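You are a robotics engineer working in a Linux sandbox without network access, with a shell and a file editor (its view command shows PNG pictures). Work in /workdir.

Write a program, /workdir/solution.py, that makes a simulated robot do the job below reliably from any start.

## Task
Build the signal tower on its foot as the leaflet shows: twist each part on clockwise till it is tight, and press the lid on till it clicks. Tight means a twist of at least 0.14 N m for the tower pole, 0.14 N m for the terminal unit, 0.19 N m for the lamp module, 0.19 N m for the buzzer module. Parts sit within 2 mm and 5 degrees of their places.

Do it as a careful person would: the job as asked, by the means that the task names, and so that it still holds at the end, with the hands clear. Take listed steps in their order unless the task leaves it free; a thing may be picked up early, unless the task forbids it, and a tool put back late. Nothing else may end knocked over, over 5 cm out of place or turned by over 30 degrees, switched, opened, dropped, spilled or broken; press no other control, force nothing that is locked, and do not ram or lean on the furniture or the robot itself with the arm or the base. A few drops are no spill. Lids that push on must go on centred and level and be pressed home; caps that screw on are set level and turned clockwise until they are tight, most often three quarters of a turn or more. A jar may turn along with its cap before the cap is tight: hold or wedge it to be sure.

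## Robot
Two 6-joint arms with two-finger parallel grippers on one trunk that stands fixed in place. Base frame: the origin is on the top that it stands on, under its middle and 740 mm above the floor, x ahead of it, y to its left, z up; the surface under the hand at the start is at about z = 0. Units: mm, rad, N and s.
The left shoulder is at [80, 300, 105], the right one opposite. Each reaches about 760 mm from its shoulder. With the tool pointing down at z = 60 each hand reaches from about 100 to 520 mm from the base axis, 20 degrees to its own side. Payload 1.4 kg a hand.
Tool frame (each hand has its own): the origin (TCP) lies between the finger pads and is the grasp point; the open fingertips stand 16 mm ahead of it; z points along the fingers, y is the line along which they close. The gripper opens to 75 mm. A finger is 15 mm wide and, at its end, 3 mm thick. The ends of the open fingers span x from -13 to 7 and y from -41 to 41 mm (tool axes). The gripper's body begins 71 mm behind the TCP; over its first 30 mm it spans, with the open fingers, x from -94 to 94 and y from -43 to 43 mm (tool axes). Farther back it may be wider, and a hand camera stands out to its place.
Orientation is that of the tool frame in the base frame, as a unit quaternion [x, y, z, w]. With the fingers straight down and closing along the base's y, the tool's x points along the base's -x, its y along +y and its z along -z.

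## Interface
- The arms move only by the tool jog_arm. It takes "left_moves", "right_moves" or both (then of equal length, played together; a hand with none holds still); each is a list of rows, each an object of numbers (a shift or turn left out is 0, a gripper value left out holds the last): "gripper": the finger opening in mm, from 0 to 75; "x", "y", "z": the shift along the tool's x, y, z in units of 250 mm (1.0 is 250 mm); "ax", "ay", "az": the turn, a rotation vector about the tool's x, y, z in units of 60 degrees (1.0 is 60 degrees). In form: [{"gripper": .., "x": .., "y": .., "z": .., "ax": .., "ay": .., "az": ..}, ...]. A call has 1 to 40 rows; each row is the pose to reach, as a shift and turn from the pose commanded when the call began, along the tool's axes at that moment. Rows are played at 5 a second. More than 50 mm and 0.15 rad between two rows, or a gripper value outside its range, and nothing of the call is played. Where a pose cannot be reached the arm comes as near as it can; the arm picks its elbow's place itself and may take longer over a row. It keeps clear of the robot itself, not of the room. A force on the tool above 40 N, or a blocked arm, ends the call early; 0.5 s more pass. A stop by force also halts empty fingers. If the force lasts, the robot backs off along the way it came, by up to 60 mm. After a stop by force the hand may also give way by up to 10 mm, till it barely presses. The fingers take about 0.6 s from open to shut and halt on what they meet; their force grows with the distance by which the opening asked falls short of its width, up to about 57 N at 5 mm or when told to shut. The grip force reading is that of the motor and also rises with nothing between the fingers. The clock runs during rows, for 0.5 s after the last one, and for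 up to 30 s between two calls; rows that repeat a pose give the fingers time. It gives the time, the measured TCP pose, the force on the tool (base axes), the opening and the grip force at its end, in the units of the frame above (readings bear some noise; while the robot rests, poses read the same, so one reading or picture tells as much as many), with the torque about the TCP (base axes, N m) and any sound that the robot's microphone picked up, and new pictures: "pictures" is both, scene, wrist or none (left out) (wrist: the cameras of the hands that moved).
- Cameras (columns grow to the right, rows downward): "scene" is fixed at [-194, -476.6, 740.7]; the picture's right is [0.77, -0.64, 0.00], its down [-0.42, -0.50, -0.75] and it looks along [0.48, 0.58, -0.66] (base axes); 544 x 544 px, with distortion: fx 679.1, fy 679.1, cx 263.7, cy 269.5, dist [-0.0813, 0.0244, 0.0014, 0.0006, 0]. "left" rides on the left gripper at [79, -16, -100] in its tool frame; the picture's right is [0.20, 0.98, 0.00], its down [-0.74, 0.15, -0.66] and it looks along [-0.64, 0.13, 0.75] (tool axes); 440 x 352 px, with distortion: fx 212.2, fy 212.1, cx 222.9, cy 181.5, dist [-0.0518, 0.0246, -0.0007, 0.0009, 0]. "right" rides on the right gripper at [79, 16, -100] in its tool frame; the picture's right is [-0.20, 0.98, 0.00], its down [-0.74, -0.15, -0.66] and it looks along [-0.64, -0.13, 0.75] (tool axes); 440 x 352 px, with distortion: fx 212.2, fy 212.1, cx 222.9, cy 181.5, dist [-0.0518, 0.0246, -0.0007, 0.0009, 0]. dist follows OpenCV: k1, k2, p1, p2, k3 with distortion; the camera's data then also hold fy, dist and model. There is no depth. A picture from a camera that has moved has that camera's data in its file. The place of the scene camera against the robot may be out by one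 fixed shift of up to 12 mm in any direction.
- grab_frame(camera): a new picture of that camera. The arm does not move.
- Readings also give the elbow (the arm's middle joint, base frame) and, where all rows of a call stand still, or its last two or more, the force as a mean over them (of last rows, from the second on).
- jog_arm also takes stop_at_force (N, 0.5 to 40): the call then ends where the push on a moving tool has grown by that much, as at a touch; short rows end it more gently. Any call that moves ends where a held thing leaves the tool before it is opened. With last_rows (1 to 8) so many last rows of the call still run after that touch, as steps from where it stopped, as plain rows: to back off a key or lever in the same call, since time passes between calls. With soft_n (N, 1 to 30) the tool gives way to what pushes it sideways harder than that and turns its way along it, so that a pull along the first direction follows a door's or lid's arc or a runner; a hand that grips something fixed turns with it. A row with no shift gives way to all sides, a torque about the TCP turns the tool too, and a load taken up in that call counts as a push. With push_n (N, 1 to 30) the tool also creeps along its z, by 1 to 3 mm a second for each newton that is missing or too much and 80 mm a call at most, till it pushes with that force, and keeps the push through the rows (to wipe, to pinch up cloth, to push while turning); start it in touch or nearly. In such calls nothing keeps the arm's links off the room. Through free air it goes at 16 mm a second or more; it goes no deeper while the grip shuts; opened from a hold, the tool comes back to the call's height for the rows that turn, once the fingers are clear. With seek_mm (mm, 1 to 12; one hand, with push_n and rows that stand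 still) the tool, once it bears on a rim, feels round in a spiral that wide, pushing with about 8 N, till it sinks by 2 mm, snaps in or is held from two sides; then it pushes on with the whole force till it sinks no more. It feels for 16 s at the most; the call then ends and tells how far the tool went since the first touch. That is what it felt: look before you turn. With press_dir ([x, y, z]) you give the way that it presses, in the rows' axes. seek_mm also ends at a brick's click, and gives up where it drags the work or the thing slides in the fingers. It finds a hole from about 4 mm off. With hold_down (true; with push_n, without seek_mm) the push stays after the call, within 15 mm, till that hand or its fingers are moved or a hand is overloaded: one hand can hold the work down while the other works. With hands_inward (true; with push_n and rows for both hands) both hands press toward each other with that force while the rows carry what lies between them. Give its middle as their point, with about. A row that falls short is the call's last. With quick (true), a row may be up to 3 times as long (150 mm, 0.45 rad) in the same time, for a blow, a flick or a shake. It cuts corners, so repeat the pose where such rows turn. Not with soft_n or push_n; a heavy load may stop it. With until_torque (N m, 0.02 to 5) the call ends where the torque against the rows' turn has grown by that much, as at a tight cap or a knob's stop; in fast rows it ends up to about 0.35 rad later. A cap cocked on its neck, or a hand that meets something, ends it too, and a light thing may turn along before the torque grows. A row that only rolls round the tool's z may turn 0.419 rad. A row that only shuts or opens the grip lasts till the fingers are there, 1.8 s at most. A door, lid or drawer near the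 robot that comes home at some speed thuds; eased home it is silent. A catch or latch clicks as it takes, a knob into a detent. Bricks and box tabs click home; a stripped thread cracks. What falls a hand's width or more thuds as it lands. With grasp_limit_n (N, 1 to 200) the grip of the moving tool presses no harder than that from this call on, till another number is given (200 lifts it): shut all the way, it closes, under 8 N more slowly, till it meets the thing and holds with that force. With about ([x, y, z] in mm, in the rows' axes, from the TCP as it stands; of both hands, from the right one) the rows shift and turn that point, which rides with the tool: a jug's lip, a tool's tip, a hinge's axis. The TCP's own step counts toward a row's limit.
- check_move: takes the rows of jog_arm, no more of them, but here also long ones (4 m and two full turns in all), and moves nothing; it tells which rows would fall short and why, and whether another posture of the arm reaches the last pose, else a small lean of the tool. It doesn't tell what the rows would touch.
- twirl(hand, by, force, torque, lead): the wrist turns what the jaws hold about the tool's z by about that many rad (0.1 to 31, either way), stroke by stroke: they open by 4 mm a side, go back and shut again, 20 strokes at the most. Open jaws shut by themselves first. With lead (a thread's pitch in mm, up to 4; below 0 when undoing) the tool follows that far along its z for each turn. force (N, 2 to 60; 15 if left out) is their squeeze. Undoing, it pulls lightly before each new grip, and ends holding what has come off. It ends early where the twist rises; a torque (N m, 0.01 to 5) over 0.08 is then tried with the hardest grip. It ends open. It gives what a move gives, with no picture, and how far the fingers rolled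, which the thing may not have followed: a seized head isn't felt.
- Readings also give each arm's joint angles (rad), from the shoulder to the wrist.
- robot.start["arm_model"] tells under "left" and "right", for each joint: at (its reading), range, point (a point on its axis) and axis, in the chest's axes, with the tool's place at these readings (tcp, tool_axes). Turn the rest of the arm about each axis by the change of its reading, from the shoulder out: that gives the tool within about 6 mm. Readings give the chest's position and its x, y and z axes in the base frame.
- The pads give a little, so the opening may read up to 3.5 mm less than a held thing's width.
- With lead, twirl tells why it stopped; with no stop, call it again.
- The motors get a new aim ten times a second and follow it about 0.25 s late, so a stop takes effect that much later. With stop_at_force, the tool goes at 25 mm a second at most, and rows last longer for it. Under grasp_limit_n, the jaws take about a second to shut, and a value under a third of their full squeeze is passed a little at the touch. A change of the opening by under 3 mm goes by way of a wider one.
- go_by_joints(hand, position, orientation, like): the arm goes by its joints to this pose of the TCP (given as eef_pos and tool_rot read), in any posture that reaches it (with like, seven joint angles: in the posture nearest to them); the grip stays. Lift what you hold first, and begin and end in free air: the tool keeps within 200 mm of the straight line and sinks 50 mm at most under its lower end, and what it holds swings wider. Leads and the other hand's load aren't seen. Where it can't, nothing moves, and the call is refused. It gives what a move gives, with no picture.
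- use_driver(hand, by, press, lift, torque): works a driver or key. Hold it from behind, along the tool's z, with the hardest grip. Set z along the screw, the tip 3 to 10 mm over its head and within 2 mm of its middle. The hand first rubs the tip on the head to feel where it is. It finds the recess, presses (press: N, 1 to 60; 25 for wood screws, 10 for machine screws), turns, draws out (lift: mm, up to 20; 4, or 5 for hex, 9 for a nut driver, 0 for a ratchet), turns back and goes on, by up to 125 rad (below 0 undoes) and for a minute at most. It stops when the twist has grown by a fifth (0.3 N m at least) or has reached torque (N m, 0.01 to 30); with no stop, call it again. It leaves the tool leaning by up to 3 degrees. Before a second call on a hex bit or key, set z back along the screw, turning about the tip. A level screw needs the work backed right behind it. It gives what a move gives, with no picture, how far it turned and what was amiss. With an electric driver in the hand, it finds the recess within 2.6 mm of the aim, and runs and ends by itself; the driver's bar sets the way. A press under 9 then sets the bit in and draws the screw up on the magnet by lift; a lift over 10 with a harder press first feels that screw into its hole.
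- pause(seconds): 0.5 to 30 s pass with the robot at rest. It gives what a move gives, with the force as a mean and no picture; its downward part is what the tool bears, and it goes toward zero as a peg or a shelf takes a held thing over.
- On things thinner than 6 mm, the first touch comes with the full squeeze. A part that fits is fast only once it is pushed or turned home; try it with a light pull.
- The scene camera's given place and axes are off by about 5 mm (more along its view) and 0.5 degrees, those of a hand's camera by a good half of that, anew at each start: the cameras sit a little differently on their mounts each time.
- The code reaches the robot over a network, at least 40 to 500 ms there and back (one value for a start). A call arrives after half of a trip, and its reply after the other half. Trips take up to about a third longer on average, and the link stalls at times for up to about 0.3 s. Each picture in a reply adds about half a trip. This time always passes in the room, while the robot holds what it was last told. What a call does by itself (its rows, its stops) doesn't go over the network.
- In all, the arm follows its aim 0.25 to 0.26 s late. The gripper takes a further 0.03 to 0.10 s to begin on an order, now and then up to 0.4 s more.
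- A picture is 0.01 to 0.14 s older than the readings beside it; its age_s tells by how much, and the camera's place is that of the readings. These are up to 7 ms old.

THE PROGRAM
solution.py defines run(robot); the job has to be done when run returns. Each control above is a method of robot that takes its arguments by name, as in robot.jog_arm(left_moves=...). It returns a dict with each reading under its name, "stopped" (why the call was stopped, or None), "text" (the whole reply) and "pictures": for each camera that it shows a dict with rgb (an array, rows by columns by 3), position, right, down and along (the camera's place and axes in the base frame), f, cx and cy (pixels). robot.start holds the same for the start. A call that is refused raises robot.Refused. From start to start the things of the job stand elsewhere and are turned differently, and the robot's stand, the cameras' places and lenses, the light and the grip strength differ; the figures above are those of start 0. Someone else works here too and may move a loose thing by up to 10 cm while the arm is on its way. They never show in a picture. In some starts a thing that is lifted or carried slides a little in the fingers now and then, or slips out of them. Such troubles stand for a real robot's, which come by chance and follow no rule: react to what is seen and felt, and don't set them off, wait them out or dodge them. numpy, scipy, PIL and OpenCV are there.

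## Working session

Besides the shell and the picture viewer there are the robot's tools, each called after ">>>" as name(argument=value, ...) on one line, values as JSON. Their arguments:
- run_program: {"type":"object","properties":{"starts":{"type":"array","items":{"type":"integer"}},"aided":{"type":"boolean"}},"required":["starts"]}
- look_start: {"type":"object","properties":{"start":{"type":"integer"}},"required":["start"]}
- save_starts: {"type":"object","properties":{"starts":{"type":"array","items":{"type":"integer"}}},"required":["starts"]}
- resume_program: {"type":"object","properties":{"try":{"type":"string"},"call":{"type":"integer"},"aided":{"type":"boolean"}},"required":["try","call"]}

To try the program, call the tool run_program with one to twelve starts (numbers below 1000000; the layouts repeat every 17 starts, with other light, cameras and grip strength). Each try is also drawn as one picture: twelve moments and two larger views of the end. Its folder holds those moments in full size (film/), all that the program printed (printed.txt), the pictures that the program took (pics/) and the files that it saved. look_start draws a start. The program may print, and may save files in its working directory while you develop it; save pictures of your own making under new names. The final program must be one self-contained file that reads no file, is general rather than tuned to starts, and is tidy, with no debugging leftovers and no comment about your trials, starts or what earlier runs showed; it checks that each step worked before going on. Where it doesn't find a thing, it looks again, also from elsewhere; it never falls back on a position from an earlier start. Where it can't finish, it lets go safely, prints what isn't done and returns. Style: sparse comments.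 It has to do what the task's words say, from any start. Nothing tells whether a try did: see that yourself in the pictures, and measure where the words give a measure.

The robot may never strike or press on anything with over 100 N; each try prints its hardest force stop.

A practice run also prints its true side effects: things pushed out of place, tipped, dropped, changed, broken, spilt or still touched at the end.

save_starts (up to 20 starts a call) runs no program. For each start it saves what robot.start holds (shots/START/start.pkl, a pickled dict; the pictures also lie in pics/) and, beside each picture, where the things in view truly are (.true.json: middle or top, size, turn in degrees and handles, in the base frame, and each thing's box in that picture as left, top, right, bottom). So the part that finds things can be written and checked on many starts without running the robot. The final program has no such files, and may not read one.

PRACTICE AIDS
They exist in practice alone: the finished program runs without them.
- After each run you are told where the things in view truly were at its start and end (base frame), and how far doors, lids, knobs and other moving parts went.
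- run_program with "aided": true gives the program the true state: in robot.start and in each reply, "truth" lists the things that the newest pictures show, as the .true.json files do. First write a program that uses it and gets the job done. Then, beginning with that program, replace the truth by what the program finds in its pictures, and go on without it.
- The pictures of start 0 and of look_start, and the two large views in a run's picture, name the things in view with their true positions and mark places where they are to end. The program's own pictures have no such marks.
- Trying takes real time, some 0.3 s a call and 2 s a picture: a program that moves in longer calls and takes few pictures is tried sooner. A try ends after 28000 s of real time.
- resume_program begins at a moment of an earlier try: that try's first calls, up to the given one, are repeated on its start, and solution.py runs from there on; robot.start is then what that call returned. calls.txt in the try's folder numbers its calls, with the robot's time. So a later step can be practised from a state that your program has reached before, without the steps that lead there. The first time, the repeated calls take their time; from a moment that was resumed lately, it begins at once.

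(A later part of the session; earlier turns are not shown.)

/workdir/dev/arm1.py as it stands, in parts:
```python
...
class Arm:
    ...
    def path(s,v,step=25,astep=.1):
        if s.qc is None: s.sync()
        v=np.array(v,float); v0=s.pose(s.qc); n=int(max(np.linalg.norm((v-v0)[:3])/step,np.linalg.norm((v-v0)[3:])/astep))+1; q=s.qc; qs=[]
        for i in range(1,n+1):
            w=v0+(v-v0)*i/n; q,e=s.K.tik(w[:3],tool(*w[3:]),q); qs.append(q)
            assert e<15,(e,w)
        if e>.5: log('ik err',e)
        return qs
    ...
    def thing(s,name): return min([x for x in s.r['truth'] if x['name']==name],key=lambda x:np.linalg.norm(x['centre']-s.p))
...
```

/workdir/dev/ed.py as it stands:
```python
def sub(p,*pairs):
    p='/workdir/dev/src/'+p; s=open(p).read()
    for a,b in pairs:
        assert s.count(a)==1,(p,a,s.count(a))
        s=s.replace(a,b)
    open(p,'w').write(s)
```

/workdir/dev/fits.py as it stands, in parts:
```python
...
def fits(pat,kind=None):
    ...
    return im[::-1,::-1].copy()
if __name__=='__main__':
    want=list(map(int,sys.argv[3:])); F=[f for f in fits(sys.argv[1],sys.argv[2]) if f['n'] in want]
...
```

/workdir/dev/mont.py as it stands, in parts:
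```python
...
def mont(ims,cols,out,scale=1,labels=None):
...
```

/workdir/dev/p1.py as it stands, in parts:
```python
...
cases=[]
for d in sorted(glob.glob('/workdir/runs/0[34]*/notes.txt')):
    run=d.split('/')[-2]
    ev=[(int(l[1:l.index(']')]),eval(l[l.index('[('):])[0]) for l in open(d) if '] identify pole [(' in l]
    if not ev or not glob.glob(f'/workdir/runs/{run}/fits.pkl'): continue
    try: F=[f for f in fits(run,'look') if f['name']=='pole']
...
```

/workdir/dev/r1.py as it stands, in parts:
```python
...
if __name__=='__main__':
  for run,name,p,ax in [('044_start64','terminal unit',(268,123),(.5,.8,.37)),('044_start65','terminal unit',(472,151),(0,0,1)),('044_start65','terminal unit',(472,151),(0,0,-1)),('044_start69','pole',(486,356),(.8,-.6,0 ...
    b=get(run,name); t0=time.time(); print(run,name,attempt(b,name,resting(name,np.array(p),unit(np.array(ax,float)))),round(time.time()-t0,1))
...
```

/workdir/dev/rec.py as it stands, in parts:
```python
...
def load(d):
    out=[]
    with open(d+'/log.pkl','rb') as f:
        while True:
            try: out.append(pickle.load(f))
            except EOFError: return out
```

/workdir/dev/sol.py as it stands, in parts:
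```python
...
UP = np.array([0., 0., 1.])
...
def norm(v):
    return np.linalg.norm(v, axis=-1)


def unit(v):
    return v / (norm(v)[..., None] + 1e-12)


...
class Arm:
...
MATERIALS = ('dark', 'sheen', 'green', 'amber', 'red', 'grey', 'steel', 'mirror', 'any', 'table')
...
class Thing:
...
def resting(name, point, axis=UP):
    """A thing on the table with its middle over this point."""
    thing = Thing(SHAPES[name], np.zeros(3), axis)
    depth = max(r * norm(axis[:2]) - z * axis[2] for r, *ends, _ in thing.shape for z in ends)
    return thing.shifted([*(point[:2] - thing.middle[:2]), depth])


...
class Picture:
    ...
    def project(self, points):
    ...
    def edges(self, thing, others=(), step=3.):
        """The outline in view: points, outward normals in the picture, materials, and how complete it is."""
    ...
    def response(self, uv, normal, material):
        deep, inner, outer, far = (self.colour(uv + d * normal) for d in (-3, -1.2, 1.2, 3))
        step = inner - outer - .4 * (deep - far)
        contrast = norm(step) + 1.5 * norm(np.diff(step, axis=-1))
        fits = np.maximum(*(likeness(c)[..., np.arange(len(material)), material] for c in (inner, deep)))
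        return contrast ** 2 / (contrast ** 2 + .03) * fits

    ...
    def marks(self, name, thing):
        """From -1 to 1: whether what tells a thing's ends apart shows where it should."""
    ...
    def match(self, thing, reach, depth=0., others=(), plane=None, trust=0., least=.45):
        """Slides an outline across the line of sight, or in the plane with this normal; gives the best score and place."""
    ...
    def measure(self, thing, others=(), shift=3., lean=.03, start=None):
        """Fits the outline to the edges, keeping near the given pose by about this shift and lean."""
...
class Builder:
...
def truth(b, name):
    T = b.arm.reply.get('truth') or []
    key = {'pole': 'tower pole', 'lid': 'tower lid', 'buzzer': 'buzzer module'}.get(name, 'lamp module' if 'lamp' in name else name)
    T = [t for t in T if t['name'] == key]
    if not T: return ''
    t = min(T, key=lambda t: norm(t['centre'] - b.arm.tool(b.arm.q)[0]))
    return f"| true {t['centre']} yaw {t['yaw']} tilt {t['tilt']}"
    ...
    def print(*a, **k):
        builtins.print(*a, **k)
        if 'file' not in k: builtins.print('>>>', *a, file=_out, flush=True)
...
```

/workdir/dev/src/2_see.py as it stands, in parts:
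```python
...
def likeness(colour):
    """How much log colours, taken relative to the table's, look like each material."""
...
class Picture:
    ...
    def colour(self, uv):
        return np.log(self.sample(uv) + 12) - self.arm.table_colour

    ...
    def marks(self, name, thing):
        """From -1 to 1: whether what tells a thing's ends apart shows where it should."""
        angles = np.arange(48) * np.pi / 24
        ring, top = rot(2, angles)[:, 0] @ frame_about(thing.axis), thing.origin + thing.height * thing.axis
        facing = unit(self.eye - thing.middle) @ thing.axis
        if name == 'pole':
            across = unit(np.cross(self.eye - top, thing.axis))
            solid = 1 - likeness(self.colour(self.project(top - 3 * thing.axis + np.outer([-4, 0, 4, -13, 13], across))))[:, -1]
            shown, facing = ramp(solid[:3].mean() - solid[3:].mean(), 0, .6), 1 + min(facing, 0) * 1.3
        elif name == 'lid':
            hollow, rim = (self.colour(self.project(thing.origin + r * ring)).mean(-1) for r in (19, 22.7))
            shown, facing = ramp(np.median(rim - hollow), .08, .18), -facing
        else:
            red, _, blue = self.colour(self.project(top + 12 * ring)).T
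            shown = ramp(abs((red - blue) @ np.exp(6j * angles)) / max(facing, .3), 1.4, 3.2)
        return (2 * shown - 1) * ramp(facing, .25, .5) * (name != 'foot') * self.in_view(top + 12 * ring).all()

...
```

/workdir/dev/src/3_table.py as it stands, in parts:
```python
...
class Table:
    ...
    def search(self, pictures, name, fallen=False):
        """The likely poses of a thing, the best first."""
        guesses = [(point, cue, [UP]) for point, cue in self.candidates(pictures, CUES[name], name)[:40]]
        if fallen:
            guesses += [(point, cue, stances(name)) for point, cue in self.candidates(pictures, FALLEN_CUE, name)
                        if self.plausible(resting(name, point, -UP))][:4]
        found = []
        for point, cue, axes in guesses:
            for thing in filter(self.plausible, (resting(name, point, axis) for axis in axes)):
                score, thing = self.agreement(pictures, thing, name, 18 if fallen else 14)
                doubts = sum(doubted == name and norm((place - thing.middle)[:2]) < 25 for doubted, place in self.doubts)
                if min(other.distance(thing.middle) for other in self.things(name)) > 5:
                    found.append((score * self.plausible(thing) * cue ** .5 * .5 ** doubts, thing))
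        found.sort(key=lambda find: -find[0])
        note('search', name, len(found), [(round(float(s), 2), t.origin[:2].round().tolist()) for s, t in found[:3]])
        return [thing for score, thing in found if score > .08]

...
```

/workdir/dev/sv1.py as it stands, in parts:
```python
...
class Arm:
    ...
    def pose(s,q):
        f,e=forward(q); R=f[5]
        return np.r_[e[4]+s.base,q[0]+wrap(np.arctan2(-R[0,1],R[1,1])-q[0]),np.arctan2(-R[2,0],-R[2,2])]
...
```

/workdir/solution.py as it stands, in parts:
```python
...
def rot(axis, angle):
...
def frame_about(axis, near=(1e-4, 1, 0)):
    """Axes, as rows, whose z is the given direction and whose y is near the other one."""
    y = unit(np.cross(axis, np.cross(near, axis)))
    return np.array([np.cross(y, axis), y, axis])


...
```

View /workdir/dev/v.png

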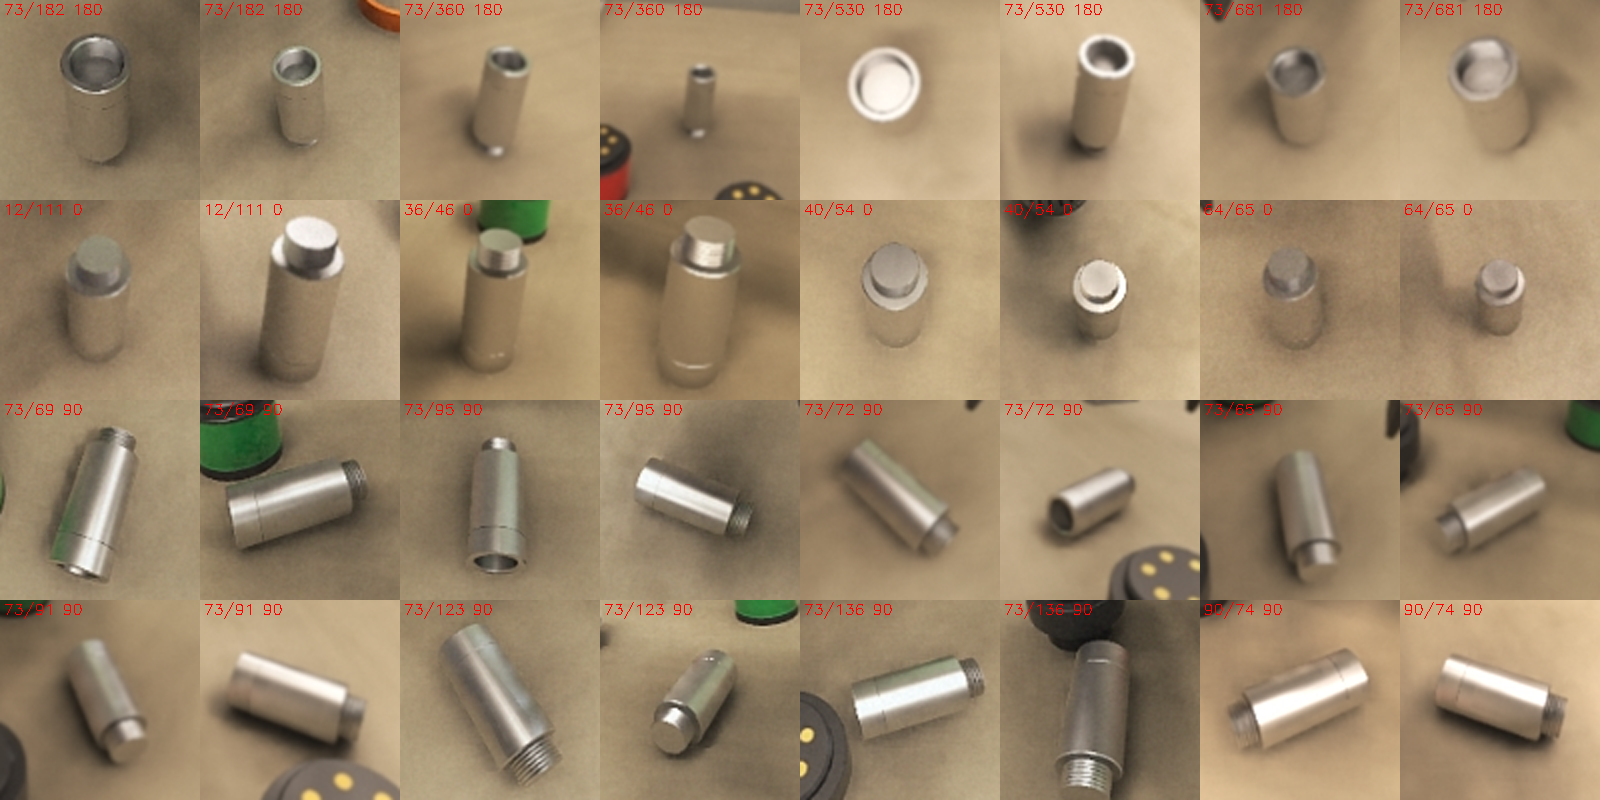

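```bash
cd /workdir/dev; cat > p4.py <<'EOF'
from fits import *
sol.note=lambda *a,**k: None
cases=pickle.load(open('/tmp/p1.pkl','rb'))
def fit(pictures,others,name,pose):
    out=[]
    for picture in pictures:
        score, guess = picture.match(pose, 7, others=others)
        for shift in (3, 2):
            sighting = score and guess and picture.measure(guess, others, shift, .01 + .04 * shift * norm(pose.axis[:2]))
            guess = sighting and sighting.fitted
        if guess: out.append((picture,guess,min(1, 200 / norm(picture.eye - pose.middle)) ** 3,picture.score(guess,others)))
    return out
res=[]
for run,n,P,others,mid,ax,t in cases:
    if t['tilt'] in (0,180): true=UP*(1 if t['tilt']==0 else -1)
    else:
        h=np.radians(t['yaw']+90); true=np.array([np.cos(h),np.sin(h),0.]); true*=np.sign(true@ax)
    c=np.array(t['centre'],float)
    res.append((run,n,t['tilt'],[fit(P,others,'pole',sol.resting('pole',c,a)) for a in (true,-true)]))
pickle.dump(res,open('/tmp/p4.pkl','wb'))
ims=[];lab=[]
for run,n,tilt,(A,B) in res:
    if tilt==90:
        p,g,_,_=max(A,key=lambda a:a[2]*norm(np.cross(unit(a[0].eye-a[1].middle),a[1].axis)))
        u,v=p.project(g.middle).round().astype(int)
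        im=p.lens['rgb'][:,:,::-1].copy()
        cv2.circle(im,tuple(p.project(g.origin+68*g.axis).round().astype(int)),2,(0,0,255),-1)
        im=cv2.copyMakeBorder(im,60,60,60,60,cv2.BORDER_CONSTANT)[v+5:v+115,u+5:u+115]
        ims.append(cv2.resize(im,None,fx=1.4,fy=1.4,interpolation=cv2.INTER_CUBIC)); lab.append(f"{run[1:3]}_{run[-2:]}/{n}")
mont(ims,9,'/workdir/dev/v.png',1,lab)
EOF
rm -f v.png; python3 p4.py
```

```text
(no output)
```

View /workdir/dev/v.png

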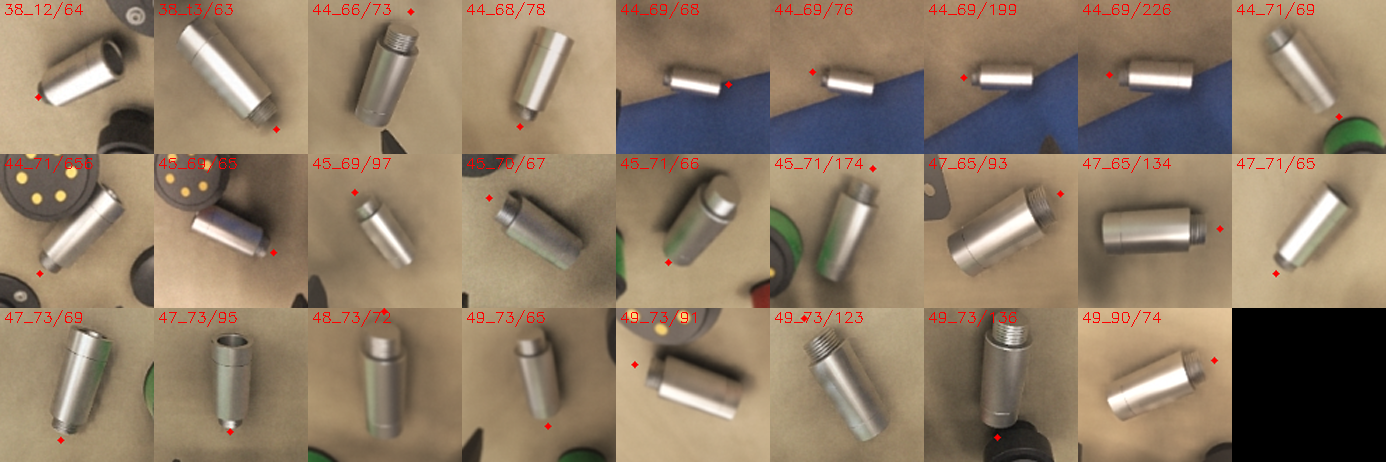

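```bash
cd /workdir/dev; cat > p5.py <<'EOF'
from fits import *
sol.note=lambda *a,**k: None
import os
WRONG={('044_start69',68),('044_start71',69),('045_start71',66),('049_start73',65),('049_start73',136)}
if not os.path.exists('/tmp/p5.pkl'):
    cases=pickle.load(open('/tmp/p1.pkl','rb')); out=[]
    for run,n,P,others,mid,ax,t in cases:
        if t['tilt'] in (0,180): true=UP*(1 if t['tilt']==0 else -1)
        else:
            h=np.radians(t['yaw']+90); true=np.array([np.cos(h),np.sin(h),0.]); true*=np.sign(true@ax)*(-1 if (run,n) in WRONG else 1)
        for p in P:
            p.image=None
            a=Arm.__new__(Arm); a.table_colour=p.arm.table_colour; p.arm=a
        out.append((run,n,P,others,mid,true,t))
    pickle.dump(out,open('/tmp/p5.pkl','wb'))
cases=pickle.load(open('/tmp/p5.pkl','rb'))
for c in cases:
    for p in c[2]: p.image=p.lens['rgb'].astype(np.float32)
def fit(pictures,others,pose,reach=7):
    out=[]
    for picture in pictures:
        score, guess = picture.match(pose, reach, others=others)
        for shift in (3, 2):
            sighting = score and guess and picture.measure(guess, others, shift, .01 + .04 * shift * norm(pose.axis[:2]))
            guess = sighting and sighting.fitted
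        if guess: out.append((picture,guess,min(1, 200 / norm(picture.eye - pose.middle)) ** 3))
    return out
def avg(F,f): return sum(w*f(p,g) for p,g,w in F)/(.15+sum(w for _,_,w in F))
if __name__=='__main__':
    ims=[];lab=[]
    for run,n,P,others,mid,true,t in cases:
        if (run,n) in WRONG or (run,n) in (('044_start69',76),('045_start70',67),('049_start73',91)):
            for a in (true,-true):
                for p,g,w in fit(P,others,sol.resting('pole',mid,a))[-2:]:
                    u,v=p.project(mid).round().astype(int)
                    im=cv2.resize(p.lens['rgb'][:,:,::-1],None,fx=2,fy=2,interpolation=cv2.INTER_CUBIC)
                    for x in p.project(p.edges(g)[0]): cv2.circle(im,tuple(((x+.5)*2-.5).round().astype(int)),0,(0,0,255),-1)
                    ims.append(cv2.copyMakeBorder(im,120,120,120,120,cv2.BORDER_CONSTANT)[2*v+20:2*v+220,2*u+20:2*u+220]); lab.append('%.2f %+.1f'%(p.score(g,others),p.marks('pole',g)))
    mont(ims,8,'/workdir/dev/v.png',1,lab)
EOF
rm -f v.png; python3 p5.py
```

```text
(no output)
```

View /workdir/dev/v.png

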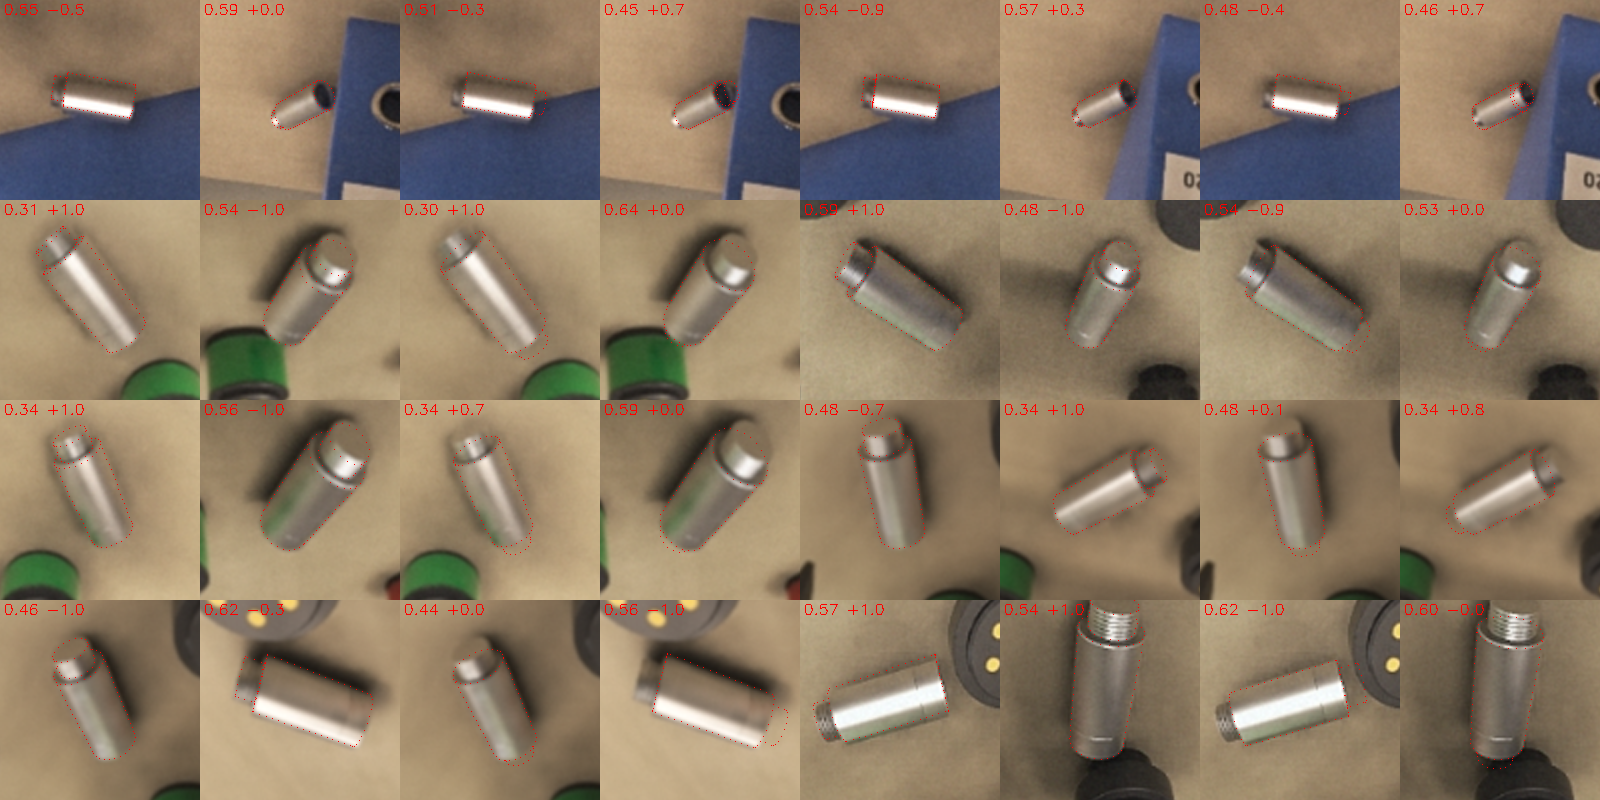

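```bash
cd /workdir/dev; cat > p6.py <<'EOF'
from p5 import *
M=sol.MATERIALS.index('mirror')
def stud(p,g,zmin=54):
    points,normal,material,_=p.edges(g,(),1.5)
    s=(points-g.origin)@g.axis>zmin
    if s.sum()<6: return np.nan
    return p.response(p.project(points[s]),normal[s],np.full(s.sum(),M)).mean()
def socket(p,g):
    f=unit(p.eye-g.middle)@g.axis
    if f>-.3: return np.nan
    t=Thing([(8.9,0,.1,'mirror')],g.origin,g.axis)
    points,normal,material,_=p.edges(t,(),1.5)
    if len(points)<6: return np.nan
    return p.response(p.project(points),normal,np.full(len(points),M)).mean()
R=[]
for run,n,P,others,mid,true,t in cases:
    row=[]
    for a in (true,-true):
        F=fit(P,others,sol.resting('pole',mid,a))
        row.append([(w,p.score(g,others),p.marks('pole',g),stud(p,g),socket(p,g),unit(p.eye-g.middle)@g.axis) for p,g,w in F])
    R.append((run,n,t['tilt'],row))
    print(run[1:3],run[-2:],n,t['tilt'],' || '.join(' '.join('%.1f:%.2f/%.2f/%.2f/%+.1f'%(x[0],x[1],x[3],x[4],x[5]) for x in r[-2:]) for r in row))
pickle.dump(R,open('/tmp/p6.pkl','wb'))
EOF
python3 p6.py
```

```text
38 12 64 90 0.6:0.48/0.33/nan/+0.2 0.9:0.76/0.89/0.69/-0.6 || 0.6:0.48/0.33/nan/-0.3 0.9:0.56/0.30/nan/+0.6
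38 12 111 0 1.0:0.40/0.42/nan/+0.8 1.0:0.66/0.84/nan/+0.7 || 1.0:0.39/0.43/0.34/-0.9 1.0:0.57/0.23/0.58/-0.7
38 t3 63 90 1.0:0.48/0.38/nan/+0.1 1.0:0.49/0.40/nan/+0.1 || 1.0:0.36/0.08/nan/-0.2 1.0:0.32/0.06/nan/-0.1
39 30 55 0 0.9:0.70/0.72/nan/+1.0 1.0:0.43/0.66/nan/+0.8 || 0.9:0.67/nan/0.70/-1.0 1.0:0.39/0.33/0.29/-0.8
39 35 46 0 1.0:0.27/0.40/nan/+0.9 1.0:0.63/0.78/nan/+0.7 || 1.0:0.28/nan/0.35/-0.9 1.0:0.56/0.15/0.38/-0.7
39 36 46 0 1.0:0.53/0.76/nan/+0.6 1.0:0.37/0.61/nan/+0.6 || 1.0:0.44/0.39/0.35/-0.6 1.0:0.29/0.20/0.22/-0.7
39 38 46 0 0.3:0.38/0.29/nan/+0.7 0.5:0.54/0.54/nan/+0.4 || 0.3:0.35/0.20/0.40/-0.7 0.5:0.47/0.05/0.53/-0.4
39 39 46 0 1.0:0.55/0.76/nan/+0.9 0.6:0.42/0.43/nan/+0.7 || 1.0:0.50/nan/0.71/-0.9 0.6:0.36/0.18/0.51/-0.7
39 40 54 0 1.0:0.45/0.51/nan/+0.9 0.7:0.71/0.73/nan/+1.0 || 1.0:0.44/nan/0.56/-0.9 0.7:0.67/nan/0.71/-1.0
39 41 46 0 0.6:0.46/0.49/nan/+0.8 0.5:0.62/0.63/nan/+0.4 || 0.6:0.41/0.36/0.45/-0.8 0.5:0.46/0.38/0.31/-0.4
39 42 55 0 1.0:0.65/0.56/nan/+1.0 0.8:0.73/0.91/nan/+0.7 || 1.0:0.64/nan/0.41/-1.0 0.8:0.60/0.23/0.65/-0.7
44 64 65 0 0.8:0.43/0.48/nan/+0.9 0.6:0.64/0.72/nan/+0.9 || 0.8:0.41/nan/0.37/-0.9 0.6:0.59/nan/0.65/-0.9
44 65 70 0 1.0:0.63/0.79/nan/+0.5 0.9:0.64/0.72/nan/+0.9 || 1.0:0.56/0.09/0.59/-0.5 0.9:0.60/nan/0.65/-0.9
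44 66 73 90 0.8:0.58/0.54/nan/+0.1 0.9:0.63/0.55/nan/+0.4 || 0.8:0.54/0.04/nan/-0.2 0.9:0.64/0.04/0.58/-0.5
44 67 68 0 1.0:0.66/0.60/nan/+1.0 0.7:0.40/0.71/nan/+0.7 || 1.0:0.73/nan/0.61/-1.0 0.7:0.32/0.18/0.50/-0.7
44 68 78 90 0.7:0.58/0.65/nan/+0.5 0.6:0.60/0.47/nan/-0.1 || 0.7:0.49/0.05/0.50/-0.5 0.6:0.49/0.01/nan/+0.1
44 69 68 90 0.2:0.55/0.36/nan/+0.0 0.1:0.59/0.78/0.32/-0.7 || 0.2:0.51/0.14/nan/-0.1 0.1:0.45/0.34/nan/+0.6
44 69 76 90 0.2:0.54/0.31/nan/+0.1 0.1:0.57/0.83/0.43/-0.5 || 0.2:0.48/0.14/nan/-0.0 0.1:0.46/0.47/nan/+0.6
44 69 199 90 0.2:0.62/0.79/nan/-0.2 0.2:0.53/0.67/0.32/-0.7 || 0.2:0.43/0.50/nan/+0.3 0.2:0.44/0.23/nan/+0.6
44 69 226 90 0.4:0.51/0.34/nan/-0.0 0.1:0.52/0.85/0.55/-0.7 || 0.4:0.48/0.20/nan/-0.0 0.1:0.47/0.78/nan/+0.7
44 70 69 0 0.7:0.44/0.46/nan/+0.8 1.0:0.51/0.77/nan/+0.6 || 0.7:0.42/0.66/0.34/-0.8 1.0:0.47/0.18/0.58/-0.7
44 71 69 90 0.8:0.31/0.17/nan/+0.2 0.8:0.54/0.38/nan/+0.8 || 0.8:0.30/0.05/0.16/-0.4 0.8:0.64/0.71/0.56/-0.8
44 71 656 90 0.7:0.53/0.31/nan/-0.1 1.0:0.52/0.74/nan/-0.2 || 0.7:0.42/0.09/nan/+0.1 1.0:0.35/0.07/nan/+0.2
45 64 64 0 0.8:0.44/0.48/nan/+0.9 1.0:0.61/0.75/nan/+0.9 || 0.8:0.38/nan/0.33/-0.9 1.0:0.53/nan/0.65/-0.9
45 65 65 0 1.0:0.63/0.80/nan/+0.5 0.9:0.64/0.76/nan/+0.9 || 1.0:0.57/0.07/0.65/-0.5 0.9:0.59/nan/0.60/-0.9
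45 69 65 90 0.6:0.68/0.48/nan/-0.2 0.7:0.64/0.76/0.81/-0.7 || 0.6:0.63/0.12/nan/+0.2 0.7:0.50/0.30/nan/+0.7
45 69 97 90 0.4:0.47/0.66/0.58/-0.4 0.4:0.51/0.30/nan/+0.2 || 0.4:0.35/0.05/nan/+0.4 0.4:0.44/0.05/nan/-0.3
45 69 146 0 1.0:0.61/0.85/nan/+0.6 1.0:0.62/0.68/nan/+0.9 || 1.0:0.54/0.18/0.62/-0.6 1.0:0.46/nan/0.19/-0.9
45 70 67 90 0.8:0.59/0.47/nan/+0.3 0.6:0.48/0.43/nan/+0.7 || 0.8:0.54/0.18/0.57/-0.4 0.6:0.53/0.28/0.52/-0.7
45 70 113 0 1.0:0.40/0.65/nan/+0.8 1.0:0.33/0.37/nan/+0.9 || 1.0:0.32/0.15/0.36/-0.8 1.0:0.34/nan/0.31/-0.9
45 71 66 90 0.6:0.34/0.22/nan/+0.5 1.0:0.56/0.39/nan/+0.7 || 0.6:0.34/0.04/0.38/-0.4 1.0:0.59/0.23/0.58/-0.7
45 71 174 90 0.9:0.40/0.23/nan/+0.1 0.5:0.56/0.38/nan/-0.1 || 0.9:0.39/0.10/nan/-0.3 0.5:0.50/0.11/nan/+0.1
47 65 93 90 0.6:0.73/0.78/0.75/-0.3 1.0:0.41/0.26/nan/+0.3 || 0.6:0.43/0.28/nan/+0.3 1.0:0.42/0.02/0.51/-0.4
47 65 134 90 1.0:0.34/0.28/nan/+0.2 1.0:0.72/0.51/nan/+0.1 || 1.0:0.32/0.04/nan/-0.3 1.0:0.63/0.04/nan/-0.1
47 65 177 0 1.0:0.37/0.45/nan/+0.7 1.0:0.67/0.80/nan/+0.5 || 1.0:0.32/0.24/0.36/-0.8 1.0:0.60/0.07/0.67/-0.5
47 71 65 90 0.8:0.37/0.21/nan/+0.1 0.8:0.47/0.64/nan/-0.3 || 0.8:0.24/0.04/nan/-0.1 0.8:0.36/0.03/nan/+0.1
47 71 119 0 1.0:0.52/0.69/nan/+0.8 0.8:0.50/0.57/nan/+0.8 || 1.0:0.47/0.58/0.52/-0.9 0.8:0.43/0.24/0.47/-0.8
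47 73 69 90 1.0:0.62/0.75/nan/-0.3 1.0:0.68/0.69/nan/-0.2 || 1.0:0.44/0.80/nan/+0.2 1.0:0.39/0.68/nan/+0.1
47 73 95 90 0.8:0.61/0.79/0.73/-0.4 0.6:0.57/0.46/nan/+0.1 || 0.8:0.40/0.20/nan/+0.4 0.6:0.39/0.63/nan/-0.0
48 73 72 90 0.8:0.40/0.16/nan/+0.1 0.4:0.47/0.50/0.44/-0.8 || 0.8:0.36/0.03/nan/-0.2 0.4:0.44/0.41/nan/+0.7
48 75 68 0 0.6:0.43/0.43/nan/+0.8 1.0:0.59/0.62/nan/+0.8 || 0.6:0.39/0.28/0.46/-0.8 1.0:0.59/0.37/0.45/-0.8
48 77 70 0 1.0:0.36/0.47/nan/+0.9 0.8:0.68/0.73/nan/+0.8 || 1.0:0.39/nan/0.38/-0.9 0.8:0.52/0.28/0.53/-0.8
48 79 65 0 1.0:0.36/0.43/nan/+0.9 1.0:0.45/0.52/nan/+0.7 || 1.0:0.40/nan/0.35/-0.9 1.0:0.34/0.21/0.25/-0.8
49 73 65 90 0.7:0.48/0.39/nan/+0.5 0.5:0.34/0.23/nan/+0.4 || 0.7:0.48/0.08/0.49/-0.6 0.5:0.34/0.05/0.19/-0.4
49 73 91 90 0.8:0.46/0.45/nan/+0.6 0.9:0.62/0.44/nan/+0.1 || 0.8:0.44/0.08/0.58/-0.6 0.9:0.56/0.01/nan/-0.1
49 73 123 90 1.0:0.42/0.26/nan/+0.1 0.7:0.59/0.67/nan/+0.7 || 1.0:0.41/0.07/nan/-0.3 0.7:0.60/0.31/0.56/-0.7
49 73 136 90 0.9:0.57/0.45/nan/-0.1 1.0:0.54/0.57/nan/+0.5 || 0.9:0.62/0.37/nan/+0.1 1.0:0.60/0.26/0.56/-0.5
49 73 182 180 1.0:0.47/0.78/0.66/-0.9 0.6:0.60/0.40/0.80/-0.8 || 1.0:0.49/0.59/nan/+0.9 0.6:0.59/0.72/nan/+0.8
49 73 360 180 0.4:0.52/0.66/0.86/-0.7 0.1:0.49/0.48/0.73/-0.6 || 0.4:0.50/0.64/nan/+0.6 0.1:0.44/0.57/nan/+0.6
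49 73 530 180 1.0:0.58/nan/0.46/-1.0 0.7:0.66/0.53/0.89/-0.8 || 1.0:0.51/0.42/nan/+1.0 0.7:0.59/0.33/nan/+0.8
49 73 681 180 0.8:0.41/nan/0.46/-0.9 1.0:0.37/nan/0.31/-0.9 || 0.8:0.40/0.48/nan/+0.9 1.0:0.35/0.47/nan/+0.9
49 90 74 90 1.0:0.43/0.18/nan/+0.2 0.7:0.61/0.68/nan/+0.1 || 1.0:0.43/0.02/nan/-0.3 0.7:0.59/0.01/nan/-0.1
49 90 117 0 0.9:0.57/0.66/nan/+0.6 0.8:0.77/0.51/nan/+1.0 || 0.9:0.46/0.20/0.68/-0.7 0.8:0.92/nan/0.66/-1.0
```

```bash
cd /workdir/dev; cat > p7.py <<'EOF'
import pickle,numpy as np
R=pickle.load(open('/tmp/p6.pkl','rb'))
def ramp(x,a,b): return np.clip((x-a)/(b-a),0,1)
def ev(f,show=False):
    m={0:[],90:[],180:[]}; tr={0:[],90:[],180:[]}
    for run,n,tilt,row in R:
        s=[sum(x[0]*(x[1]+f(*x[2:])) for x in r)/(.15+sum(x[0] for x in r)) for r in row]
        m[tilt].append(s[0]-s[1]); tr[tilt].append(s[0])
    for k in m: print('  ',k,np.sort(m[k])[:6].round(2),'true',np.sort(tr[k])[:4].round(2))
print('old'); ev(lambda mk,st,so,fa:.1*mk)
def worst(st,so,fa,lim): 
    v=[x for x in (st if fa>lim else np.nan,so) if np.isfinite(x)]
    return min(v) if v else .3
for lo,hi in ((.05,.35),(.05,.5),(.0,.7),(.05,.9)):
  for lim in (-.6,-.75,-1):
    print(lo,hi,lim); ev(lambda mk,st,so,fa:.1*(2*ramp(worst(st,so,fa,lim),lo,hi)-1))
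for lim in (-.6,-.75,-1):
    print('sqrt',lim); ev(lambda mk,st,so,fa:.1*(3*worst(st,so,fa,lim)**.5-1.5))
print('studonly'); ev(lambda mk,st,so,fa:.1*(2*ramp(st,.05,.35)-1 if np.isfinite(st) else 1))
EOF
python3 p7.py
```

```text
old
   0 [0.04 0.07 0.07 0.1  0.12 0.12] true [0.39 0.45 0.51 0.52]
   90 [-0.07 -0.06 -0.    0.02  0.02  0.03] true [0.33 0.39 0.4  0.41]
   180 [-0.06 -0.05 -0.03 -0.  ] true [0.43 0.45 0.55 0.57]
0.05 0.35 -0.6
   0 [-0.03  0.01  0.03  0.04  0.05  0.05] true [0.46 0.51 0.53 0.54]
   90 [-0.03 -0.02 -0.01  0.09  0.09  0.09] true [0.41 0.44 0.45 0.46]
   180 [0.03 0.04 0.05 0.06] true [0.52 0.54 0.64 0.67]
0.05 0.35 -0.75
   0 [-0.01  0.03  0.05  0.05  0.05  0.05] true [0.46 0.51 0.53 0.54]
   90 [-0.03 -0.01  0.02  0.09  0.09  0.11] true [0.41 0.44 0.45 0.46]
   180 [0.03 0.04 0.05 0.06] true [0.52 0.54 0.64 0.67]
0.05 0.35 -1
   0 [-0.01  0.04  0.05  0.05  0.05  0.07] true [0.46 0.51 0.53 0.54]
   90 [-0.03 -0.01  0.02  0.09  0.09  0.11] true [0.41 0.44 0.45 0.46]
   180 [0.03 0.04 0.05 0.06] true [0.52 0.54 0.64 0.67]
0.05 0.5 -0.6
   0 [-0.03 -0.    0.04  0.05  0.07  0.07] true [0.43 0.48 0.51 0.52]
   90 [-0.05 -0.04 -0.    0.07  0.07  0.09] true [0.38 0.41 0.42 0.42]
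   180 [0.03 0.03 0.06 0.09] true [0.5  0.54 0.64 0.66]
0.05 0.5 -0.75
   0 [0.01 0.04 0.05 0.06 0.07 0.07] true [0.43 0.48 0.51 0.52]
   90 [-0.04 -0.    0.01  0.07  0.07  0.09] true [0.38 0.41 0.42 0.42]
   180 [0.03 0.03 0.06 0.09] true [0.5  0.54 0.64 0.66]
0.05 0.5 -1
   0 [0.01 0.05 0.07 0.07 0.08 0.08] true [0.43 0.48 0.51 0.52]
   90 [-0.04 -0.    0.01  0.07  0.07  0.09] true [0.38 0.41 0.42 0.42]
   180 [0.03 0.03 0.06 0.09] true [0.49 0.54 0.63 0.66]
0.0 0.7 -0.6
   0 [-0.04  0.02  0.05  0.05  0.07  0.07] true [0.4  0.44 0.48 0.49]
   90 [-0.06 -0.04 -0.01  0.04  0.06  0.07] true [0.36 0.38 0.4  0.4 ]
   180 [0.04 0.04 0.08 0.09] true [0.47 0.53 0.64 0.64]
0.0 0.7 -0.75
   0 [0.   0.05 0.05 0.06 0.07 0.07] true [0.4  0.44 0.48 0.49]
   90 [-0.04 -0.01 -0.01  0.04  0.06  0.07] true [0.36 0.38 0.4  0.4 ]
   180 [0.04 0.04 0.07 0.09] true [0.47 0.52 0.63 0.64]
0.0 0.7 -1
   0 [0.   0.05 0.07 0.07 0.07 0.08] true [0.4  0.44 0.48 0.49]
   90 [-0.04 -0.01 -0.01  0.04  0.06  0.07] true [0.36 0.38 0.4  0.4 ]
   180 [0.02 0.03 0.07 0.08] true [0.47 0.52 0.62 0.62]
0.05 0.9 -0.6
   0 [-0.04  0.02  0.04  0.05  0.06  0.07] true [0.37 0.41 0.44 0.46]
   90 [-0.06 -0.04 -0.02  0.04  0.06  0.06] true [0.34 0.36 0.37 0.38]
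   180 [0.04 0.04 0.09 0.11] true [0.44 0.51 0.6  0.62]
0.05 0.9 -0.75
   0 [-0.    0.04  0.05  0.05  0.06  0.07] true [0.37 0.41 0.44 0.46]
   90 [-0.04 -0.02 -0.02  0.04  0.06  0.06] true [0.34 0.36 0.37 0.38]
   180 [0.04 0.04 0.06 0.09] true [0.44 0.48 0.6  0.6 ]
0.05 0.9 -1
   0 [-0.    0.05  0.06  0.06  0.07  0.07] true [0.37 0.41 0.44 0.46]
   90 [-0.04 -0.02 -0.02  0.04  0.06  0.06] true [0.34 0.36 0.37 0.38]
   180 [0.03 0.03 0.06 0.07] true [0.43 0.48 0.59 0.59]
sqrt -0.6
   0 [-0.04  0.01  0.04  0.05  0.06  0.07] true [0.42 0.47 0.49 0.51]
   90 [-0.05 -0.03 -0.02  0.05  0.07  0.07] true [0.37 0.41 0.42 0.42]
   180 [0.04 0.04 0.08 0.1 ] true [0.49 0.55 0.65 0.66]
sqrt -0.75
   0 [-0.    0.04  0.05  0.05  0.06  0.07] true [0.42 0.47 0.49 0.51]
   90 [-0.03 -0.02 -0.    0.05  0.07  0.07] true [0.37 0.41 0.42 0.42]
   180 [0.04 0.04 0.06 0.09] true [0.49 0.53 0.65 0.65]
sqrt -1
   0 [-0.    0.05  0.06  0.06  0.07  0.07] true [0.42 0.47 0.49 0.51]
   90 [-0.03 -0.02 -0.    0.05  0.07  0.07] true [0.37 0.41 0.42 0.42]
   180 [0.03 0.03 0.06 0.07] true [0.48 0.53 0.63 0.64]
studonly
   0 [-0.01  0.04  0.05  0.05  0.05  0.05] true [0.46 0.51 0.53 0.54]
   90 [-0.03 -0.01  0.02  0.09  0.09  0.11] true [0.41 0.44 0.45 0.46]
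   180 [0.03 0.05 0.05 0.06] true [0.53 0.54 0.64 0.67]
```

```bash
cd /workdir/dev; python3 - <<'EOF'
from ed import sub
sub('2_see.py',("""        angles = np.arange(48) * np.pi / 24
        ring, top = rot(2, angles)[:, 0] @ frame_about(thing.axis), thing.origin + thing.height * thing.axis
        facing = unit(self.eye - thing.middle) @ thing.axis
        if name == 'pole':
            across = unit(np.cross(self.eye - top, thing.axis))
            solid = 1 - likeness(self.colour(self.project(top - 3 * thing.axis + np.outer([-4, 0, 4, -13, 13], across))))[:, -1]
            shown, facing = ramp(solid[:3].mean() - solid[3:].mean(), 0, .6), 1 + min(facing, 0) * 1.3
        elif name == 'lid':
""","""        angles = np.arange(48) * np.pi / 24
        ring, top = rot(2, angles)[:, 0] @ frame_about(thing.axis), thing.origin + thing.height * thing.axis
        facing = unit(self.eye - thing.middle) @ thing.axis
        if name == 'pole':
            points, normal, _, _ = self.edges(thing, (), 1.5)
            stud = (top - points) @ thing.axis < 5
            if stud.sum() < 6:
                return .7
            edge = self.response(self.project(points[stud]), normal[stud], np.full(stud.sum(), MATERIALS.index('mirror')))
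            return 2 * ramp(edge.mean(), .05, .4) - 1
        if name == 'lid':
"""))
sub('3_table.py',("guesses = [(point, cue, [UP]) for","guesses = [(point, cue, [UP, -UP][:1 + fallen]) for"))
EOF
cd /workdir; python3 dev/build.py; cp dev/final_v2.py solution.py; cd dev; cat > p8.py <<'EOF'
from p5 import *
m={0:[],90:[],180:[]}
for run,n,P,others,mid,true,t in cases:
    s=[avg(fit(P,others,sol.resting('pole',mid,a)),lambda p,g:p.score(g,others)+.1*p.marks('pole',g)) for a in (true,-true)]
    m[t['tilt']].append((s[0]-s[1],s[0]))
for k in m: print(k,np.sort([x[0] for x in m[k]])[:8].round(3),np.sort([x[1] for x in m[k]])[:4].round(2))
# false candidates
for d in sorted(glob.glob('/workdir/runs/0[34]*/notes.txt')):
    run=d.split('/')[-2]
    ev=[(int(l[1:l.index(']')]),eval(l[l.index('[('):])[0]) for l in open(d) if '] identify pole [(' in l]
    if not ev or not glob.glob(f'/workdir/runs/{run}/fits.pkl'): continue
    ev=[e for e in ev if (run,e[0]) not in {(c[0],c[1]) for c in cases}]
    if not ev: continue
    try: F=[f for f in fits(run,'look') if f['name']=='pole']
    except Exception as e: continue
    for n,(s,mid,ax) in ev:
        P=[f for f in F if n-14<=f['n']<=n][-4:]
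        if not P: continue
        T=[t for f in P[-2:] for t in f['TT'] or [] if t['name']=='tower pole']
        others=[o for m_,o in P[-1]['known'].items() if m_!='pole']
        ax=unit(np.array(ax,float))
        if mid[2]>35: continue
        new=[avg(fit([f['p'] for f in P],others,sol.resting('pole',np.array(mid),a)),lambda p,g:p.score(g,others)+.1*p.marks('pole',g)) for a in (ax,-ax)]
        print(run,n,s,mid,ax.round(1),'new',np.round(new,2),T and T[-1]['centre'])
EOF
python3 p8.py
```

```text
0 [0.01 0.06 0.07 0.07 0.08 0.08 0.09 0.09] [0.45 0.5  0.53 0.53]
90 [-0.02 -0.01  0.02  0.08  0.09  0.11  0.12  0.12] [0.4  0.43 0.44 0.44]
180 [0.03 0.03 0.05 0.05] [0.5  0.54 0.63 0.65]
038_start3 102 0.24 [413.0, 58.0, 29.0] [ 0. -0.  1.] new [0.32 0.34] [154.0, -279.0, 13.0]
038_start3 157 0.36 [438.0, -203.0, 12.0] [ 0. -1.  0.] new [0.43 0.33] [154.0, -279.0, 13.0]
038_start3 177 0.3 [468.0, 136.0, 29.0] [0. 0. 1.] new [0.43 0.46] [154.0, -279.0, 13.0]
039_start38 55 0.36 [444.0, -69.0, 12.0] [ 0.1 -1.   0. ] new [0.46 0.38] [364.0, 139.0, 30.0]
039_start38 81 0.4 [449.0, -461.0, 12.0] [0. 1. 0.] new [0.36 0.33] [364.0, 139.0, 30.0]
039_start38 99 0.26 [433.0, -449.0, 12.0] [0.9 0.4 0. ] new [0.11 0.11] [364.0, 139.0, 30.0]
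039_start40 46 0.36 [461.0, 151.0, 29.0] [0. 0. 1.] new [0.4  0.51] [210.0, 176.0, 30.0]
044_start68 67 0.41 [-11.0, 49.0, 29.0] [-0.  0.  1.] new [0.32 0.39] [138.0, -22.0, 13.0]
044_start69 87 0.31 [490.0, 74.0, 12.0] [1. 0. 0.] new [0.31 0.43] [482.0, 355.0, 12.0]
044_start69 107 0.32 [517.0, 354.0, 12.0] [0.9 0.4 0. ] new [0.26 0.32] [482.0, 355.0, 12.0]
044_start69 117 0.28 [482.0, 50.0, 12.0] [ 0.3 -0.9  0. ] new [0.4  0.43] [482.0, 355.0, 12.0]
044_start69 156 0.27 [415.0, 382.0, 12.0] [-0.9  0.4  0. ] new [0.29 0.27] [482.0, 355.0, 12.0]
044_start69 164 0.3 [82.0, 529.0, 12.0] [-1.  0.  0.] new [0.36 0.21] [482.0, 355.0, 12.0]
044_start69 176 0.33 [41.0, 533.0, 12.0] [-1.   0.3  0. ] new [0.31 0.35] [482.0, 355.0, 12.0]
044_start69 210 0.19 [476.0, 68.0, 29.0] [0. 0. 1.] new [0.27 0.32] [482.0, 355.0, 12.0]
044_start69 218 0.41 [383.0, 3.0, 12.0] [ 0.4 -0.9  0. ] new [0.39 0.46] [482.0, 355.0, 12.0]
044_start69 257 0.46 [384.0, 5.0, 12.0] [ 0.9 -0.4  0. ] new [0.36 0.47] [482.0, 355.0, 12.0]
044_start69 282 0.3 [514.0, 359.0, 12.0] [0.9 0.3 0. ] new [0.34 0.34] [482.0, 355.0, 12.0]
044_start69 382 0.35 [517.0, 355.0, 12.0] [0.9 0.4 0. ] new [0.21 0.3 ] [482.0, 355.0, 12.0]
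044_start69 393 0.45 [376.0, 14.0, 29.0] [ 0. -0. -1.] new [0.53 0.47] [482.0, 355.0, 12.0]
044_start69 413 0.48 [410.0, -12.0, 12.0] [ 0.7 -0.7  0. ] new [0.55 0.52] [482.0, 355.0, 12.0]
044_start69 432 0.5 [418.0, -35.0, 12.0] [ 0.9 -0.4  0. ] new [0.57 0.57] [482.0, 355.0, 12.0]
044_start71 667 0.4 [284.0, -66.0, 12.0] [-0. -1.  0.] new [0.45 0.34] [224.0, 75.0, 13.0]
044_start71 675 0.44 [275.0, -45.0, 29.0] [ 0. -0. -1.] new [0.54 0.52] [224.0, 75.0, 13.0]
045_start69 138 0.26 [472.0, 49.0, 12.0] [ 0.1 -1.   0. ] new [0.33 0.4 ] [173.0, 72.0, 30.0]
045_start71 90 0.4 [250.0, -207.0, 29.0] [ 0.  0. -1.] new [0.46 0.46] [207.0, -206.0, 13.0]
045_start71 100 0.44 [259.0, -201.0, 29.0] [ 0.  0. -1.] new [0.5  0.48] [207.0, -206.0, 13.0]
045_start71 146 0.32 [451.0, -566.0, 12.0] [-0.4  0.9  0. ] new [0.28 0.21] [207.0, -206.0, 13.0]
045_start71 155 0.18 [414.0, 58.0, 29.0] [ 0. -0.  1.] new [0.33 0.3 ] [207.0, -206.0, 13.0]
045_start71 164 0.26 [455.0, -566.0, 12.0] [ 0.4 -0.9  0. ] new [0.14 0.31] [207.0, -206.0, 13.0]
047_start65 83 0.37 [441.0, -521.0, 12.0] [-0.4  0.9  0. ] new [0.35 0.3 ] [98.0, -172.0, 13.0]
049_start73 73 0.3 [496.0, 127.0, 12.0] [-0.  1.  0.] new [0.21 0.35] [201.0, -18.0, 13.0]
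```

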